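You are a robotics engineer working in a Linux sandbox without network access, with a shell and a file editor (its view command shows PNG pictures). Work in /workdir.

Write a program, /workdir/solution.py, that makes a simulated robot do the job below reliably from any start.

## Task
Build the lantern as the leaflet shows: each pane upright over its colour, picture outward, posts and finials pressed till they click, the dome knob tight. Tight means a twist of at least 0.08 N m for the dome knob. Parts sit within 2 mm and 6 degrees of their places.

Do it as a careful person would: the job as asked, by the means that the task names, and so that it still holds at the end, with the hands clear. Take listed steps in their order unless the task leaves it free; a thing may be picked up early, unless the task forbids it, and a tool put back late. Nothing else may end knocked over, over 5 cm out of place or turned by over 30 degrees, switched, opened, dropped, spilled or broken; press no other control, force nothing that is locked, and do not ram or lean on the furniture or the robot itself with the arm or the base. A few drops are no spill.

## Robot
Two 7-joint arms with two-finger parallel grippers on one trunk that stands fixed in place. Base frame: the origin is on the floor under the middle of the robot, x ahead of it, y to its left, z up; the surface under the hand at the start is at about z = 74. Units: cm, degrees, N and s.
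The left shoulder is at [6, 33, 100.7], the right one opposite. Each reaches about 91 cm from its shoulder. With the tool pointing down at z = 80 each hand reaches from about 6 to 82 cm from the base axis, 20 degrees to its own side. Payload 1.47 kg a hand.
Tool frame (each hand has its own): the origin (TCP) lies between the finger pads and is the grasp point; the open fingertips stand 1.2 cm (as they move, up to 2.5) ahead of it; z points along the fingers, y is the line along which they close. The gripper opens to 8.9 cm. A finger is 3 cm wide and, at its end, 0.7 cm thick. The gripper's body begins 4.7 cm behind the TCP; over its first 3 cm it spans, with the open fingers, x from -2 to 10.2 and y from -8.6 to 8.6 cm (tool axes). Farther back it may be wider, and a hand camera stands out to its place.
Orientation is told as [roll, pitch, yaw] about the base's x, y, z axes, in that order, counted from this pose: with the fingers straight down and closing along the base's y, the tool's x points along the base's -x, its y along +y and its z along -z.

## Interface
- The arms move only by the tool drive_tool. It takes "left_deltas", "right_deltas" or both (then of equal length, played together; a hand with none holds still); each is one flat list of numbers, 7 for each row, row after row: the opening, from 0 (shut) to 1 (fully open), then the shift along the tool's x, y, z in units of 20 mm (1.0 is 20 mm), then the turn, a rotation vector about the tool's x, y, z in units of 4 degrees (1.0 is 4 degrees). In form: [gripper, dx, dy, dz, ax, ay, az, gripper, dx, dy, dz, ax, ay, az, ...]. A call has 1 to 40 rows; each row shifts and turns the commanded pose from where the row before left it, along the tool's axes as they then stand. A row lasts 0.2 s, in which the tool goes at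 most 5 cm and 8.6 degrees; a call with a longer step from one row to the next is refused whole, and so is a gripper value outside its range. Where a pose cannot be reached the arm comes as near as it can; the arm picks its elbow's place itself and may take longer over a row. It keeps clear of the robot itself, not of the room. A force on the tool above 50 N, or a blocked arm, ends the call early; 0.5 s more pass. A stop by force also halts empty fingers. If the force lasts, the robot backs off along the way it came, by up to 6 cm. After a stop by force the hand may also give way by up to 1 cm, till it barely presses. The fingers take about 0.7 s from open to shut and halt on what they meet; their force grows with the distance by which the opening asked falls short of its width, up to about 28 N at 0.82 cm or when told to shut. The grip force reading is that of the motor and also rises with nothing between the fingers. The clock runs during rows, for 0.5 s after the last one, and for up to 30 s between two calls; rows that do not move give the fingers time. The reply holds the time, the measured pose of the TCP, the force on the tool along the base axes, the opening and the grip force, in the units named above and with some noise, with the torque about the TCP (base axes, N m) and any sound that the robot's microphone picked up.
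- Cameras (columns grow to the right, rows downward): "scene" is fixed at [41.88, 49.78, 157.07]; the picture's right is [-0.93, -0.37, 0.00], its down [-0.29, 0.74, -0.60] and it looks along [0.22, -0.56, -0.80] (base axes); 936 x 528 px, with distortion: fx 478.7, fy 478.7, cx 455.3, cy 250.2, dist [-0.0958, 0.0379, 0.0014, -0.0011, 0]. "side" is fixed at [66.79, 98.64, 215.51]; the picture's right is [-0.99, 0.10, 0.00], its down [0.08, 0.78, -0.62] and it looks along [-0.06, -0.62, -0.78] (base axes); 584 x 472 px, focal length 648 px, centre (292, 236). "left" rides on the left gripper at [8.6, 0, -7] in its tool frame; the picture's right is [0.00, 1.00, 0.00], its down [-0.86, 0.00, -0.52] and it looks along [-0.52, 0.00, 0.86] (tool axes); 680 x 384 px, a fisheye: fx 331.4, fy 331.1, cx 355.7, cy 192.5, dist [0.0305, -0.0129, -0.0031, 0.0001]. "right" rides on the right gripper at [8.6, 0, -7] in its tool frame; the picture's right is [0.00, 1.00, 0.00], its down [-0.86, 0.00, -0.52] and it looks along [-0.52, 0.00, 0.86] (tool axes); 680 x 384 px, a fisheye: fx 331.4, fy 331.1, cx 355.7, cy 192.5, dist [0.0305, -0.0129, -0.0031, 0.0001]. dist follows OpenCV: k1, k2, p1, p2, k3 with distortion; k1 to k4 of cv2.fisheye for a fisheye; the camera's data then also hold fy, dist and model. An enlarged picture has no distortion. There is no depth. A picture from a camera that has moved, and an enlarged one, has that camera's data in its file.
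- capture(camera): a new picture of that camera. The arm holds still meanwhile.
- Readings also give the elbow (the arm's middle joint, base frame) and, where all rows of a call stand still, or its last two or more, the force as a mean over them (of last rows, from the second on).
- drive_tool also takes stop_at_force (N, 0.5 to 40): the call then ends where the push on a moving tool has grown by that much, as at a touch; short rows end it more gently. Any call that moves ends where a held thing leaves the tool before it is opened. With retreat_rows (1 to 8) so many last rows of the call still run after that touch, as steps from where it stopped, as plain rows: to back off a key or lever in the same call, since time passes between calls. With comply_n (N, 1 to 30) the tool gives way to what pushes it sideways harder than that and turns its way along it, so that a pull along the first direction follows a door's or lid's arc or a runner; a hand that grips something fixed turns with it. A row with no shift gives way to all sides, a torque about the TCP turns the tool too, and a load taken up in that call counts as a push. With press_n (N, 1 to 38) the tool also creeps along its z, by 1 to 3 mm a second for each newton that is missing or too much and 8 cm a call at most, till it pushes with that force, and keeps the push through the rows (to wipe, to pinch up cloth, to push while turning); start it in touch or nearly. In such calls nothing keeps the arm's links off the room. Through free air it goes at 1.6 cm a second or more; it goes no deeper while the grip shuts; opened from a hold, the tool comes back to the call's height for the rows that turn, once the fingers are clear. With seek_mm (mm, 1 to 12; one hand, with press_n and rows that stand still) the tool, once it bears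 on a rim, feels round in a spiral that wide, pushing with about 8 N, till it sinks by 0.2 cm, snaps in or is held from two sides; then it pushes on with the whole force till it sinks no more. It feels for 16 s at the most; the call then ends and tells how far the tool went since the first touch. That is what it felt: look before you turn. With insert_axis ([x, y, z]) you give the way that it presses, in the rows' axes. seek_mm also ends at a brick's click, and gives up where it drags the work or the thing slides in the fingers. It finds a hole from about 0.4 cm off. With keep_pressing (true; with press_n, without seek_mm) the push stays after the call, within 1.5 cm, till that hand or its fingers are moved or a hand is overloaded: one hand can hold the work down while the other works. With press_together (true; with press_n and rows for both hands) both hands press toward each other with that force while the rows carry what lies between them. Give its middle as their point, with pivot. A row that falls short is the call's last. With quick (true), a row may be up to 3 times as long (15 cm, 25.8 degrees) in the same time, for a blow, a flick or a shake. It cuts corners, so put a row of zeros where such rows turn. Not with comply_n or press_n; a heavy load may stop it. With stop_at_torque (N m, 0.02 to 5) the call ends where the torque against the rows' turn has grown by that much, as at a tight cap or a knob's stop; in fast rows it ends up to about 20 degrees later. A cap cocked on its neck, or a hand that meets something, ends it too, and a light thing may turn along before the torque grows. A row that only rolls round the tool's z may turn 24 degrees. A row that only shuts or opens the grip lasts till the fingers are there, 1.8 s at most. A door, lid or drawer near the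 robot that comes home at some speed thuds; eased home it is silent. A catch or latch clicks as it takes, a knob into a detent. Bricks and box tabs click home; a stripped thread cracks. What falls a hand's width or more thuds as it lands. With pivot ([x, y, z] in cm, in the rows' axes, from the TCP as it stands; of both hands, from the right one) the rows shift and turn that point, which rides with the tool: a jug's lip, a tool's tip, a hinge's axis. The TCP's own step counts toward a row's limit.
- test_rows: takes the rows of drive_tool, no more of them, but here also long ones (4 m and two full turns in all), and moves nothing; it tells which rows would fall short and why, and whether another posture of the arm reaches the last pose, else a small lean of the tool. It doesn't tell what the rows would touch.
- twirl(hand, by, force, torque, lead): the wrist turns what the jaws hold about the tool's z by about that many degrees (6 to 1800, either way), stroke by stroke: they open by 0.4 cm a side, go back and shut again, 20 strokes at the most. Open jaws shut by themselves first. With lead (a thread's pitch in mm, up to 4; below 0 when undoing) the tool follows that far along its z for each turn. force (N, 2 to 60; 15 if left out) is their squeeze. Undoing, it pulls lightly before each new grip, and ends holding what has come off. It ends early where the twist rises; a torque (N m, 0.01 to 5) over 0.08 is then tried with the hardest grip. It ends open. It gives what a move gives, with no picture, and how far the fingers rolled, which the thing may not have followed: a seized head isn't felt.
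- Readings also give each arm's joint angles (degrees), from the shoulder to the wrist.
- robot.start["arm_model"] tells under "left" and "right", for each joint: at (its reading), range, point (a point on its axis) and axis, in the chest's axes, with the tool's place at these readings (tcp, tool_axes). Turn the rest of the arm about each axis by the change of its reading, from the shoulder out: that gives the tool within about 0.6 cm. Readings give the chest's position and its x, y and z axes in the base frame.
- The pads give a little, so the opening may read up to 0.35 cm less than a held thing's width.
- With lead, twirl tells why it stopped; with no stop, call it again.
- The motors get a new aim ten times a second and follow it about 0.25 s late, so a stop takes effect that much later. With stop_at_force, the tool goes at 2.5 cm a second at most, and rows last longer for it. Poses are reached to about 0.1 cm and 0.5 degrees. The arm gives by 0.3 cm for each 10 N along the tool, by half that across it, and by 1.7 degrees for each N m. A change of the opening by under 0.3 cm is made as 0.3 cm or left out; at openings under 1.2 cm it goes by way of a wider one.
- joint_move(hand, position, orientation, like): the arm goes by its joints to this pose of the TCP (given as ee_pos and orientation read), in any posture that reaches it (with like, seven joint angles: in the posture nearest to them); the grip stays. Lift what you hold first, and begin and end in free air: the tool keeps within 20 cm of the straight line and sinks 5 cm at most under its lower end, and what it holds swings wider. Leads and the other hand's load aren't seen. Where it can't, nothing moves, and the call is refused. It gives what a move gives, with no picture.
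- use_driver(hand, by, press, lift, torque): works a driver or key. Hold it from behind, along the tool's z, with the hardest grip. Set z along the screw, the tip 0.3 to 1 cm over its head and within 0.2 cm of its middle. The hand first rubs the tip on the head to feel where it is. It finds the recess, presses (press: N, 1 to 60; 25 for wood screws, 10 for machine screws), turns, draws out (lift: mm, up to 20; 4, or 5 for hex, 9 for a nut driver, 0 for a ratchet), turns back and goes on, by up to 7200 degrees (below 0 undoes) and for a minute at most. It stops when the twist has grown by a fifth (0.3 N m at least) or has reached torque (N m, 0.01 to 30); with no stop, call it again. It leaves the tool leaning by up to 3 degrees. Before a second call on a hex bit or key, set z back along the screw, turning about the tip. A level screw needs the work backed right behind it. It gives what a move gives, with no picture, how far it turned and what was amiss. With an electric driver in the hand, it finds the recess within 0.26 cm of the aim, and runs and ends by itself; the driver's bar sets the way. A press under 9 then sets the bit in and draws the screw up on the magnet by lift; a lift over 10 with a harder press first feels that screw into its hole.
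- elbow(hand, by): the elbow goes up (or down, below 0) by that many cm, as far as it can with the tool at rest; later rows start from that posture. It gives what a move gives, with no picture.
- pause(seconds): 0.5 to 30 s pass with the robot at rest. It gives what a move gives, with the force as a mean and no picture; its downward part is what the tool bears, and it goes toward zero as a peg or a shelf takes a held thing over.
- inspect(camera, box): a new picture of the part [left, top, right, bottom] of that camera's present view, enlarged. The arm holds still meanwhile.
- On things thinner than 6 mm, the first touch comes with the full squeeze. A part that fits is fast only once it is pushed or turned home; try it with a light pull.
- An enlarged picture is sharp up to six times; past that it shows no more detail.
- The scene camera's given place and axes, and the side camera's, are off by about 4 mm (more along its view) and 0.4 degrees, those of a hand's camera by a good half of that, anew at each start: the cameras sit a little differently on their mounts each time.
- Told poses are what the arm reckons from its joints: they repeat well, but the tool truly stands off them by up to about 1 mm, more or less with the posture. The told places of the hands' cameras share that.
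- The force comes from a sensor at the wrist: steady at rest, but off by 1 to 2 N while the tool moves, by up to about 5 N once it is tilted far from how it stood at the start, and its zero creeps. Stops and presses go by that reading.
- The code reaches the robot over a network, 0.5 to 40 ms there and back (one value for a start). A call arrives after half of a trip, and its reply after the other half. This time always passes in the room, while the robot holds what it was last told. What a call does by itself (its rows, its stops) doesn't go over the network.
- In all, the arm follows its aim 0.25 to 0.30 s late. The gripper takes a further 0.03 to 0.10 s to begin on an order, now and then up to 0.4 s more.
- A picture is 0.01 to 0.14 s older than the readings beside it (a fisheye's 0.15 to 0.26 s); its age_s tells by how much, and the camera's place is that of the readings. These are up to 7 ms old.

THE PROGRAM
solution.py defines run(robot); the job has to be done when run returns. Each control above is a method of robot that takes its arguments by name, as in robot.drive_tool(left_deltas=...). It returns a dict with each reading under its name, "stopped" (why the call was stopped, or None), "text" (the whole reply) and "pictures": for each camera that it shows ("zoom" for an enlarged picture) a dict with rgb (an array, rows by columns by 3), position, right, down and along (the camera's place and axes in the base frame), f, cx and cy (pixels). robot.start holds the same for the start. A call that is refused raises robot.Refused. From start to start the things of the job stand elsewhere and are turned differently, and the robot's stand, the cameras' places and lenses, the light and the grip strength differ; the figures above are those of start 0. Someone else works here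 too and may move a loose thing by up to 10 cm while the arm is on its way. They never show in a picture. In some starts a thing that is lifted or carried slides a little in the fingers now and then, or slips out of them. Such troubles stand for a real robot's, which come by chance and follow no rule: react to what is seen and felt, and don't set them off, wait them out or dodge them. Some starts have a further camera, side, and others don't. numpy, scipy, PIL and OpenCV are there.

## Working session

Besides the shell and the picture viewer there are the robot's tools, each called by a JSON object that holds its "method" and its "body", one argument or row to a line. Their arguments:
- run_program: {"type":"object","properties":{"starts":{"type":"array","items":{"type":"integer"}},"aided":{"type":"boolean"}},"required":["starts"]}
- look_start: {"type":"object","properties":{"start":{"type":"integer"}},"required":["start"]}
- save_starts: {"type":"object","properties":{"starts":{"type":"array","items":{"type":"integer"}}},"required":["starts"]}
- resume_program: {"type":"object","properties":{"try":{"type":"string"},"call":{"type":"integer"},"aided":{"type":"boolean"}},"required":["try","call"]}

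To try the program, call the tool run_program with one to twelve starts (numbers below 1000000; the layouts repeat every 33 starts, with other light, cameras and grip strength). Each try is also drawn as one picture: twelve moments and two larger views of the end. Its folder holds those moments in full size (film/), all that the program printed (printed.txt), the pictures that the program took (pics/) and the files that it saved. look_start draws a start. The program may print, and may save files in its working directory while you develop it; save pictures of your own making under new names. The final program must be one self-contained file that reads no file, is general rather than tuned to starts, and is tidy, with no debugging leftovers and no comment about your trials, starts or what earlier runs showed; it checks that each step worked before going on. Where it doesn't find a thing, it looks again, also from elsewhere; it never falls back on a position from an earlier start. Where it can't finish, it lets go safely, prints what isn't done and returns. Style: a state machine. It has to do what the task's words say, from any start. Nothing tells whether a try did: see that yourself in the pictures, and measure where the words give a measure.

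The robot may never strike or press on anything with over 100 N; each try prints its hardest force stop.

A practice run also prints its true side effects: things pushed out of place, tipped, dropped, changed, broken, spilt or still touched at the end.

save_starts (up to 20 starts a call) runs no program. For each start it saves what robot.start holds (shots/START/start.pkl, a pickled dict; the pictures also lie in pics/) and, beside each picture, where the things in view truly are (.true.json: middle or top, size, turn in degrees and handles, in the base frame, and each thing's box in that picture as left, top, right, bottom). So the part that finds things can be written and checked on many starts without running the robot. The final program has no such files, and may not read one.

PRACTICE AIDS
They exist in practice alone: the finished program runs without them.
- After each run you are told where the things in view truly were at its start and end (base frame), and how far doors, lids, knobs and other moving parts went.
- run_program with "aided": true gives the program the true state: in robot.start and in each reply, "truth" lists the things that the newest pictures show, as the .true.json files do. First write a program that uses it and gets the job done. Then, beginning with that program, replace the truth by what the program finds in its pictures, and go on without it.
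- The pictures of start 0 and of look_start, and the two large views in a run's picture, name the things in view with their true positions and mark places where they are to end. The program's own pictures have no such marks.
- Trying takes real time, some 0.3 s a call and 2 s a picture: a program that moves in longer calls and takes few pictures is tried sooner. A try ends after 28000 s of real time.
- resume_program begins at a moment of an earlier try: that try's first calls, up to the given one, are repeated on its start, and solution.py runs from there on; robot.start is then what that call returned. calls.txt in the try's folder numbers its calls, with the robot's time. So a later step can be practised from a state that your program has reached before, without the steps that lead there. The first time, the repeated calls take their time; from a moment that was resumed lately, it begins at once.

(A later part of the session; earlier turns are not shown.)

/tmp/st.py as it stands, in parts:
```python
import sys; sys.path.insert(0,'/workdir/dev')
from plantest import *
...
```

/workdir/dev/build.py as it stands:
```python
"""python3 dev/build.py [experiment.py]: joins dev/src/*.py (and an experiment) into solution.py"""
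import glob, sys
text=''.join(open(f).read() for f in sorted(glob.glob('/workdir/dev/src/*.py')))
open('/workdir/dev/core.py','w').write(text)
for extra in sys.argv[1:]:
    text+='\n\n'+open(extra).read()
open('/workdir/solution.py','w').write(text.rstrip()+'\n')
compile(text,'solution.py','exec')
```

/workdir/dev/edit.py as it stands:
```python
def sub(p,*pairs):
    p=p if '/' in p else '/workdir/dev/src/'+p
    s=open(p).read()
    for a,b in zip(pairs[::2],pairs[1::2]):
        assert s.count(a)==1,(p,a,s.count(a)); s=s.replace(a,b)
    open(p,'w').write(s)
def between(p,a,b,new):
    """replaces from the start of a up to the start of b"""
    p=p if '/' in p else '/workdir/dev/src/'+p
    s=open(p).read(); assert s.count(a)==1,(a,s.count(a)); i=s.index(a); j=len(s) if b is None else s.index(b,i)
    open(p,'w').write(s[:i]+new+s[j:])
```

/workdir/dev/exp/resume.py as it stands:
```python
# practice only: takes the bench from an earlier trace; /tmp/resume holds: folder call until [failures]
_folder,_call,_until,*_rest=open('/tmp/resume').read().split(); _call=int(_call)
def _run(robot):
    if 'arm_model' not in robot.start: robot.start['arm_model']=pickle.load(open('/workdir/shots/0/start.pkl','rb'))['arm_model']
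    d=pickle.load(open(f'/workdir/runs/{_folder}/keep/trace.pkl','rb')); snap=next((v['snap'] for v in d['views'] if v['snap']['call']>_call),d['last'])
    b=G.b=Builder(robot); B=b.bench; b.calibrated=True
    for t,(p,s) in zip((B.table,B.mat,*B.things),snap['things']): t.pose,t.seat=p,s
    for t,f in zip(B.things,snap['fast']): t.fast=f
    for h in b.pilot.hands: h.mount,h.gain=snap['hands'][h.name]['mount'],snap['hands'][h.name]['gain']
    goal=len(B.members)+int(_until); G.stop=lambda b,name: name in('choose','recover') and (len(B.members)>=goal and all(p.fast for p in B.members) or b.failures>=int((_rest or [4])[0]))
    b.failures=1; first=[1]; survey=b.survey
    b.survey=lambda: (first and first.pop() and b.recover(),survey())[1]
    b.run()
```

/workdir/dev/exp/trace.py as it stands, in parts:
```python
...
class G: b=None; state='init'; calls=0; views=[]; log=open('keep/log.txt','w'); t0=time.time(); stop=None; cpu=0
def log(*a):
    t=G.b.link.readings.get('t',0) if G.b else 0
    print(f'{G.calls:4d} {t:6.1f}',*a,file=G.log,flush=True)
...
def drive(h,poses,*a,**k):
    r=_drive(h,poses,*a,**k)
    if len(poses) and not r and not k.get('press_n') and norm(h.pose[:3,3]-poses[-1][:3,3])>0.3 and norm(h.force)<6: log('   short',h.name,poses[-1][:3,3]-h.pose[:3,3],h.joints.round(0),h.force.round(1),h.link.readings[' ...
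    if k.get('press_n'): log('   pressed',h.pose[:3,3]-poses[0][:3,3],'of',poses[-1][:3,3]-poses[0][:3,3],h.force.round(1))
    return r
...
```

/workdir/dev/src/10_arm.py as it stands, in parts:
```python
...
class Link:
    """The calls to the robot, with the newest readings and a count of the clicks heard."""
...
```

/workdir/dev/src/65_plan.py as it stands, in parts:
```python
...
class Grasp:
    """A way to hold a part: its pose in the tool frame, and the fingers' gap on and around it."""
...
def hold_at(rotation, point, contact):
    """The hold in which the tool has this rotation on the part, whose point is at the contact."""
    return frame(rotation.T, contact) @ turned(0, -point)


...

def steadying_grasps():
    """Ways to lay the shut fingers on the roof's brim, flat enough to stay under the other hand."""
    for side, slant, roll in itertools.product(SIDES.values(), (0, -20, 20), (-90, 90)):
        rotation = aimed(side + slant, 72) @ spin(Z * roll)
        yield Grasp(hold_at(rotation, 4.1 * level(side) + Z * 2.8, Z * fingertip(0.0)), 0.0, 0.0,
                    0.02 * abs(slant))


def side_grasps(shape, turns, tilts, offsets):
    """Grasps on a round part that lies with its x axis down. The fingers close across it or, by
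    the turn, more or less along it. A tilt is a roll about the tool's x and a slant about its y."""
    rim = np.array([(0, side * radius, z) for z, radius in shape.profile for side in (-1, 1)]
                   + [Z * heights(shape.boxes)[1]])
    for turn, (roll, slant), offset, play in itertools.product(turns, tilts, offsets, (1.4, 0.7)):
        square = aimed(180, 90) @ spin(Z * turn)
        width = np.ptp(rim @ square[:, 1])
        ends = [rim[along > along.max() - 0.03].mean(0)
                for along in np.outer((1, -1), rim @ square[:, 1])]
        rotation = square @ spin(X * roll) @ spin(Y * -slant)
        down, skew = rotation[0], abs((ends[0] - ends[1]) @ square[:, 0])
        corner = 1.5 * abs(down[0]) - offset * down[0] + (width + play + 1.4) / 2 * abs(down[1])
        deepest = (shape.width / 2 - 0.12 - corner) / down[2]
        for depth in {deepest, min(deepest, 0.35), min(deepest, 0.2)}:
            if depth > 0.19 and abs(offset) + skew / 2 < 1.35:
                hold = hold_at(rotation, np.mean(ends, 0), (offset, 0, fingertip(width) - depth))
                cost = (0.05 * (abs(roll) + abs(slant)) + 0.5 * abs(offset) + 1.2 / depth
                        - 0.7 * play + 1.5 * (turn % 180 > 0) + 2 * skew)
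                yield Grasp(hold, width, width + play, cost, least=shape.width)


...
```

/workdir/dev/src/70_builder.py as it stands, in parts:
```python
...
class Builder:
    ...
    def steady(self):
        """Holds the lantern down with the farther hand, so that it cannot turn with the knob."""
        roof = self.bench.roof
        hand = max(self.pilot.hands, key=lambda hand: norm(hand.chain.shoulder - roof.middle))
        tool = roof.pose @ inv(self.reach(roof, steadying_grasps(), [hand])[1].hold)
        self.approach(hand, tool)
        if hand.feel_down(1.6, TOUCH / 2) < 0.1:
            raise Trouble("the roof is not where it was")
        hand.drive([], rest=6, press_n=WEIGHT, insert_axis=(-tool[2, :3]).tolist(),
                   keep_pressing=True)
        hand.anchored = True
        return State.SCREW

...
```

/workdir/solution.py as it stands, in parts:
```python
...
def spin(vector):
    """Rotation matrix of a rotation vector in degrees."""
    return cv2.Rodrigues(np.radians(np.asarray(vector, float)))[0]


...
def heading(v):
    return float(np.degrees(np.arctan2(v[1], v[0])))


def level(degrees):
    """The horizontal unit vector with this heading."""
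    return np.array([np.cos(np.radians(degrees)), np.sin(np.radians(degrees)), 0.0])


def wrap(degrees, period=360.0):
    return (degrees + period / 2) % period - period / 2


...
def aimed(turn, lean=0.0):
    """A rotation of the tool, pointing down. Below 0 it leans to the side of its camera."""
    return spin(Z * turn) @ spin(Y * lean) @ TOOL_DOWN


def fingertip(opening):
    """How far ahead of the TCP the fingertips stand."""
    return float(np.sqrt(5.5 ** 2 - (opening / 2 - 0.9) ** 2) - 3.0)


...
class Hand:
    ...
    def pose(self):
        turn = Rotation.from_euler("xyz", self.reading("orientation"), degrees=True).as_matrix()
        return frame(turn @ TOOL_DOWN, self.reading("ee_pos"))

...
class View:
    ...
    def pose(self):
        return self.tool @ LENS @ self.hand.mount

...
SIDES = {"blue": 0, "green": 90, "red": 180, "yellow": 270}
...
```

```bash
cd /workdir; cat > /tmp/e2.py <<'EOF'
import sys; sys.path.insert(0,'/workdir/dev')
from edit import *
between('65_plan.py','def steadying_grasps(','def side_grasps(','''def steadying_grasps(roof, hand):
    """Ways to lay the shut fingers on the roof's brim, best from the hand's own side. They are flat
    enough to stay under the other hand."""
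    outward = 100 * hand.side - heading(roof.pose[:3, 0])
    for side, slant, roll in itertools.product(SIDES.values(), (0, -20, 20), (-90, 90)):
        rotation = aimed(side + slant, 78) @ spin(Z * roll)
        yield Grasp(hold_at(rotation, 4.1 * level(side) + Z * 2.9, Z * fingertip(0.0)), 0.0, 0.0,
                    0.02 * abs(slant) + 0.04 * abs(wrap(side + slant - outward)))


''')
sub('70_builder.py','steadying_grasps(), [hand])[1].hold)','steadying_grasps(roof, hand), [hand])[1].hold)')
EOF
python3 /tmp/e2.py; python3 dev/build.py; awk 'length>100' solution.py; sed -i 's/steadying_grasps()/steadying_grasps(roof,helper)/' /tmp/st.py; python3 /tmp/st.py 0 1 2 6 8 10 13 14 17 21 | cut -c1-170
```

```text
0 [59.  1.] 0 right from -90 cam -0 [ 10.  34.  -6. 107.  89.  80. -50.] slack 19 | worker slack 5.7 clear 1.3 3.0 gap 0.36 rise 4 swings 4 0s
0 [59.  1.] 8 right from -102 cam -12 [ 14.  29.  -7. 116. 101.  71. -53.] slack 23 | worker slack 5.1 clear 1.2 3.0 gap 0.36 rise 4 swings 4 0s
0 [59.  1.] -25 right from -95 cam -5 [ 16.  28. -10. 118.  96.  77. -54.] slack 24 | worker slack 6.4 clear 1.2 3.0 gap 0.36 rise 4 swings 4 0s
1 [64.  6.] 0 right from -90 cam -0 [ 32.  47. -30.  93. 104.  89. -43.] slack 13 | worker slack 3.7 clear 1.3 3.0 gap 0.36 rise 4 swings 0 0s
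1 [64.  6.] 8 right from -102 cam -12 [ 41.  43. -35. 103. 115.  81. -44.] slack 17 | worker slack 3.1 clear 1.2 3.0 gap 0.36 rise 4 swings 0 0s
1 [64.  6.] -25 right from -115 cam -25 [ 150.  -44. -122.  115.  111.   29.  -75.] slack 25 | worker slack 4.6 clear 1.3 3.0 gap 0.36 rise 4 swings 4 0s
2 [54. -4.] 0 left from 90 cam -0 [ -1.  28.  12. 117.  88.  70. -54.] slack 24 | worker slack 10.9 clear 1.3 3.0 gap 0.36 rise 4 swings 0 0s
2 [54. -4.] 8 left from 98 cam 8 [  1.  24.  12. 124.  98.  65. -58.] slack 27 | worker slack 10.4 clear 1.3 3.0 gap 0.36 rise 4 swings 0 0s
2 [54. -4.] -25 left from 85 cam -5 [ -2.  33.  14. 111.  81.  72. -51.] slack 21 | worker slack 11.7 clear 1.2 3.0 gap 0.36 rise 4 swings 0 0s
6 [64.  1.] 0 right from -90 cam -0 [ 31.  48. -36.  95. 103.  96. -44.] slack 14 | worker slack 1.6 clear 1.3 3.0 gap 0.36 rise 4 swings 0 0s
6 [64.  1.] 8 right from -102 cam -12 [ 41.  45. -43. 105. 115.  89. -44.] slack 18 | worker slack 1.1 clear 1.2 3.0 gap 0.36 rise 4 swings 0 0s
6 [64.  1.] -25 right from -115 cam -25 [127. -84. -92. 122.  66.  -8. -62.] slack 26 | worker slack 2.4 clear 1.3 3.0 gap 0.36 rise 4 swings 0 0s
8 [49. -4.] 0 left from 90 cam -0 [  2.  21.   9. 128.  92.  71. -58.] slack 28 | worker slack 14.7 clear 1.3 3.0 gap 0.36 rise 4 swings 0 0s
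8 [49. -4.] 8 left from 98 cam 8 [  4.  17.  10. 134. 102.  67. -62.] slack 31 | worker slack 14.2 clear 1.3 3.0 gap 0.36 rise 4 swings 0 0s
8 [49. -4.] -25 left from 85 cam -5 [  1.  25.  11. 122.  85.  73. -56.] slack 25 | worker slack 15.4 clear 1.2 3.0 gap 0.36 rise 4 swings 0 0s
10 [49.  1.] 0 right from -90 cam -0 [ 39.  24. -35. 129.  97.  88. -58.] slack 29 | worker slack 13.1 clear 1.3 3.0 gap 0.36 rise 4 swings 0 0s
10 [49.  1.] 8 right from -82 cam 8 [ 30.  30. -28. 119.  89.  92. -56.] slack 24 | worker slack 12.6 clear 1.3 3.0 gap 0.36 rise 4 swings 0 0s
10 [49.  1.] -25 right from -95 cam -5 [ 52.  19. -44. 139. 103.  84. -60.] slack 34 | worker slack 13.9 clear 1.2 3.0 gap 0.36 rise 4 swings 0 0s
13 [64. -4.] 0 left from 90 cam -0 [ -1.  43.  12.  94.  82.  70. -44.] slack 14 | worker slack 3.0 clear 1.3 3.0 gap 0.36 rise 4 swings 0 0s
13 [64. -4.] 8 left from 98 cam 8 [  2.  38.  10. 101.  92.  65. -48.] slack 17 | worker slack 2.4 clear 1.3 3.0 gap 0.36 rise 4 swings 0 0s
13 [64. -4.] -25 left from 85 cam -5 [ -2.  48.  14.  85.  75.  73. -40.] slack 11 | worker slack 3.8 clear 1.2 3.0 gap 0.36 rise 4 swings 0 0s
14 [54. 11.] 0 right from -90 cam -0 [  5.  31.  16. 113.  93.  63. -54.] slack 22 | worker slack 13.9 clear 1.3 3.0 gap 0.36 rise 4 swings 0 0s
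14 [54. 11.] 8 right from -102 cam -12 [  7.  27.  17. 119. 109.  55. -60.] slack 25 | worker slack 13.3 clear 1.2 3.0 gap 0.36 rise 4 swings 0 0s
14 [54. 11.] -25 right from -95 cam -5 [  8.  25.  15. 122. 103.  60. -59.] slack 26 | worker slack 14.7 clear 1.2 3.0 gap 0.36 rise 4 swings 0 0s
17 [64. -9.] 0 left from 90 cam -0 [  3.  45.  15.  91.  83.  65. -43.] slack 13 | worker slack 4.9 clear 1.3 3.0 gap 0.36 rise 4 swings 0 0s
17 [64. -9.] 8 left from 98 cam 8 [  6.  40.  13.  98.  94.  60. -48.] slack 16 | worker slack 4.3 clear 1.3 3.0 gap 0.36 rise 4 swings 0 0s
17 [64. -9.] -25 left from 85 cam -5 [  1.  50.  17.  83.  76.  68. -39.] slack 10 | worker slack 5.7 clear 1.2 3.0 gap 0.36 rise 4 swings 0 0s
21 [59. -9.] 0 left from 90 cam -0 [  4.  37.  13. 103.  88.  65. -49.] slack 18 | worker slack 9.1 clear 1.3 3.0 gap 0.36 rise 4 swings 0 0s
21 [59. -9.] 8 left from 98 cam 8 [  7.  33.  12. 110.  99.  61. -53.] slack 21 | worker slack 8.5 clear 1.3 3.0 gap 0.36 rise 4 swings 0 0s
21 [59. -9.] -25 left from 85 cam -5 [  2.  42.  16.  97.  81.  68. -45.] slack 15 | worker slack 9.9 clear 1.2 3.0 gap 0.36 rise 4 swings 0 0s
```

```bash
cd /workdir; cat >> dev/exp/trace.py <<'EOF'
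_hd=Link.call
def _call2(link,name,**k):
    r=_hd(link,name,**k)
    if k.get('keep_pressing') or name=='twirl': log('   HOLD',*(f'{s} {r.get(s+"_ee_pos")} {r.get(s+"_force")}' for s in('left','right')),'zero',[h.zero.round(1).tolist() for h in G.b.pilot.hands[::-1]],r['text'][:200].replace('\n',' ') if name!='twirl' else '')
    return r
Link.call=_call2
EOF
python3 - <<'EOF'
import re
p='/workdir/dev/exp/trace.py'; s=open(p).read()
s=s.replace("    if k.get('press_n'): log('   pressed'","    if k.get('press_n') and len(poses): log('   pressed'"); open(p,'w').write(s)
EOF
python3 dev/build.py dev/exp/trace.py dev/exp/resume.py; echo "035_start633 1232 1 5" > /tmp/resume
```

```text
(no output)
```

{"method": "resume_program", "body": {
  "try": "035_start633",
  "call": 1232
}}

```text
start 633: the program ran to its end; ended at 2305 s after 69 calls; force stops 0; side effects: none; picture: runs/036_start633/film.png
truly, at the start (base frame, cm): battery tea light middle [51.7, 5.0, 76.6], turned -178.0 degrees; blue pane middle [68.8, 17.3, 80.3], turned -90.0 degrees; green pane middle [52.8, 17.3, 80.3], turned -90.0 degrees; yellow pane middle [68.8, 27.7, 80.3], turned -90.0 degrees; red pane middle [52.8, 27.7, 80.3], turned -90.0 degrees; lantern roof middle [62.0, -25.2, 77.6], turned -90.0 degrees; grooved post middle [74.0, -12.7, 80.8], turned -90.0 degrees; grooved post middle [74.0, -17.9, 80.8], turned -90.0 degrees; grooved post middle [74.0, -23.1, 80.8], turned -90.0 degrees; grooved post middle [74.0, -28.3, 80.8], turned -90.0 degrees; corner finial middle [73.1, -4.1, 75.7], turned -24.0 degrees; corner finial middle [73.6, 0.7, 75.7], turned 20.0 degrees; corner finial middle [47.8, -1.2, 75.7], turned 66.0 degrees; corner finial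 middle [46.6, -22.3, 75.7], turned 75.0 degrees; dome knob middle [55.0, -15.6, 76.2], turned -121.0 degrees; front pane rack middle [53.0, 22.5, 75.9], turned -90.0 degrees
truly, at the end (base frame, cm): battery tea light middle [64.2, 1.1, 77.6], turned -89.0 degrees; blue pane middle [68.9, 1.0, 81.7], turned 90.0 degrees; green pane middle [64.2, 5.8, 81.7], turned 180.0 degrees; yellow pane middle [64.2, -3.6, 81.7], turned 0.0 degrees; red pane middle [59.5, 1.1, 81.7], turned -90.0 degrees; lantern roof middle [64.2, 1.2, 88.8], turned 0.0 degrees; grooved post middle [68.9, -3.6, 81.3], turned 180.0 degrees; grooved post middle [59.5, 5.8, 81.3], turned 180.0 degrees; grooved post middle [59.5, -3.6, 81.3], turned 0.0 degrees; grooved post middle [68.9, 5.8, 81.3], turned -180.0 degrees; corner finial middle [59.5, -3.5, 88.9], turned -119.0 degrees; corner finial middle [68.9, -3.5, 88.9], turned 45.0 degrees; corner finial middle [68.9, 5.9, 88.9], turned -180.0 degrees; corner finial middle [59.5, 5.9, 88.9], turned 58.0 degrees; dome knob middle [64.2, 1.2, 92.5], turned -84.0 degrees; front pane rack middle [53.0, 22.5, 75.9], turned -90.0 degrees
The lantern is built.
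[69 calls, 9 views, 2873s real, t=2305]
```

```bash
cd /workdir; sed -n '/STEADY/,$p' runs/036_start633/keep/log.txt | cut -c1-330; ls runs/036_start633 runs/036_start633/film
```

```text
  33 2088.2 STEADY [2340s]
  35 2096.1    follow left 22 rows top 114 [ 43.8  35.6 113.7] [-24. -26.   3. 119.  29.  83.  96.]
  35 2096.1    fly left True 5s [ 43.8  35.6 113.7] lean 28 cam 121 [-24. -26.   3. 119.  29.  83.  96.] slack 22.0
  37 2102.3    follow right 21 rows top 114 [ 61.3 -10.8  90.6] [-32.  31.  39. 119.  92.  51. -56.]
  37 2102.3    fly right True 5s [ 61.3 -10.8  90.6] lean 78 cam -20 [-32.  31.  39. 119.  92.  51. -56.] slack 24.7
  45 2114.3    feel 1.60 left 1.30 z 89.05 force [-0.4 -0.1  2.6] aside [-0.01  0.01] calls 3
  46 2116.0    HOLD left [43.69, 35.64, 113.66] [-1.4, -1.4, -0.3] right [63.33, -5.35, 89.04] [-2.1, -2.1, 7.6] zero [[0.0, 0.0, 0.0], [0.1, -0.5, -0.1]] t: 2116.0 left_ee_pos: [43.69, 35.64, 113.66] left_orientation: [0.2, -27.8, -59.6] left_force: [-1.4, -1.4, -0.3] left_mean force: [-1.18, -1.29, -0.43] left_ft_torque: [0.13
  46 2116.0 SCREW [2363s]
  48 2122.1    follow left 21 rows top 114 [64.2  1.  99.6] [ 17.  47.  27.  46. -19.  90.  36.]
  48 2122.1    fly left True 12s [64.2  1.  99.6] lean 0 cam -0 [ 17.  47.  27.  46. -19.  90.  36.] slack 1.5
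  49 2122.1    view 7 left f=722
  49 2122.1    fit roof x1 support 0.71 [ 0.09  0.06 -0.06] [-0.1  0.2  0.5]
  53 2191.5    twirl 1080.0 [64.16, 1.17, 93.88] [-0.8, -1.5, -0.5] 4.25
  53 2191.5    HOLD left [64.16, 1.17, 93.88] [-0.8, -1.5, -0.5] right [63.4, -5.23, 89.07] [0.4, -0.4, 7.7] zero [[-1.1, -1.6, -0.3], [0.1, -0.5, -0.1]] 
  54 2252.7    twirl 920.0 [64.14, 1.2, 93.82] [-0.8, -1.8, -0.3] 4.25
  54 2252.7    HOLD left [64.14, 1.2, 93.82] [-0.8, -1.8, -0.3] right [63.41, -5.2, 89.07] [-0.2, -0.2, 7.7] zero [[-1.1, -1.6, -0.3], [0.1, -0.5, -0.1]] 
  55 2277.4    stopped twirl the twist at the wrist rose to the torque asked for
  55 2277.4    twirl 145.0 [64.23, 1.26, 93.86] [-0.9, -2.0, 0.0] 4.28
  55 2277.4    HOLD left [64.23, 1.26, 93.86] [-0.9, -2.0, 0.0] right [63.41, -5.2, 89.07] [-0.3, -0.2, 8.0] zero [[-1.1, -1.6, -0.3], [0.1, -0.5, -0.1]] 
  59 2289.5    follow left 38 rows top 114 [ 43.7  35.7 113.7] [-19. -25.  -1. 119.  27.  82.  98.]
  59 2289.5    fly left True 26s [ 43.7  35.7 113.7] lean 28 cam 121 [-19. -25.  -1. 119.  27.  82.  98.] slack 22.0
  60 2290.6    short right [0.01 0.01 0.33] [-24.  38.  39. 112.  96.  45. -58.] [0.9 1.2 3.8] t: 2290.6 left_ee_pos: [43.89, 35.61, 113.77] left_orientation: [0.2, -27.5, -59.6] left_force: [-1.0, -1.8, -1.0] left_mean force: [-1.01, -1.62, -0.75] left_f
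  64 2295.5 CHOOSE [2865s]
  64 2295.5 CHECK [2865s]
  66 2300.7    follow right 19 rows top 104 [64.2 -7.1 98.3] [  6.  28.  15.  81.  13.  65. 105.]
  66 2300.7    fly right True 4s [64.2 -7.1 98.3] lean 20 cam -90 [  6.  28.  15.  81.  13.  65. 105.] slack 8.1
  67 2300.7    view 8 right f=675
  67 2300.7    fit roof x1 support 0.78 [ 0.27 -0.03 -0.06] [-0.  -0.4 -0.3]
  67 2300.7    fit roof x1 support 0.78 [ 0.01  0.   -0.01] [-0. -0. -0.]
  67 2300.7    fit roof x1 support 0.78 [ 0.    0.   -0.07] [-0.  -0.4 -0. ]
  67 2300.7    fit finial x1 support 0.68 [0.   0.05 0.02] [ 1.6  1.6 -0. ]
  67 2300.7    fit roof x1 support 0.78 [-0.   -0.   -0.07] [-0.  -0.4 -0. ]
  67 2300.7    fit finial x1 support 0.66 [ 0.04 -0.01  0.02] [-1.2 -0.3 -0. ]
  67 2300.7    fit roof x1 support 0.78 [-0.    0.   -0.07] [-0.  -0.4  0. ]
  67 2300.7    fit finial x1 support 0.67 [ 0.07 -0.03  0.08] [-0.4  0.2 -0. ]
  67 2300.7    fit roof x1 support 0.78 [-0.   -0.   -0.07] [-0.  -0.4 -0. ]
  67 2300.7    fit finial x1 support 0.61 [0.07 0.04 0.09] [ 0.3  0.2 -0. ]
  67 2300.7    fit roof x1 support 0.78 [ 0.    0.   -0.07] [-0.  -0.4  0. ]
  67 2300.7    fit dome knob x1 support 0.71 [-0.01 -0.02 -0.08] [-3.3  2.1 -1. ]
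  67 2300.7 FINISH [2870s]
  69 2305.3    follow right 13 rows top 113 [ 44.1 -29.5 113.3] [ -9. -28.   0. 122.  24.  77. 110.]
  69 2305.3    fly right True 3s [ 44.1 -29.5 113.3] lean 26 cam -123 [ -9. -28.   0. 122.  24.  77. 110.] slack 23.3
runs/036_start633:
calls.txt
film
film.png
keep
pics
printed.txt
solution.py

runs/036_start633/film:
00_0s.png
01_62s.png
02_140s.png
03_204s.png
04_332s.png
05_525s.png
06_812s.png
07_1053s.png
08_1300s.png
09_1520s.png
10_1876s.png
11_2305s.png
```

```bash
cd /workdir; cat dev/exp/limit.py; cp -r dev/src dev/src_037; rm -rf /tmp/slot; mkdir -p /tmp/slot; chmod 777 /tmp/slot; python3 dev/build.py dev/exp/trace.py dev/exp/limit.py
```

```text
G.stop=lambda b,name: b.failures>=5
```

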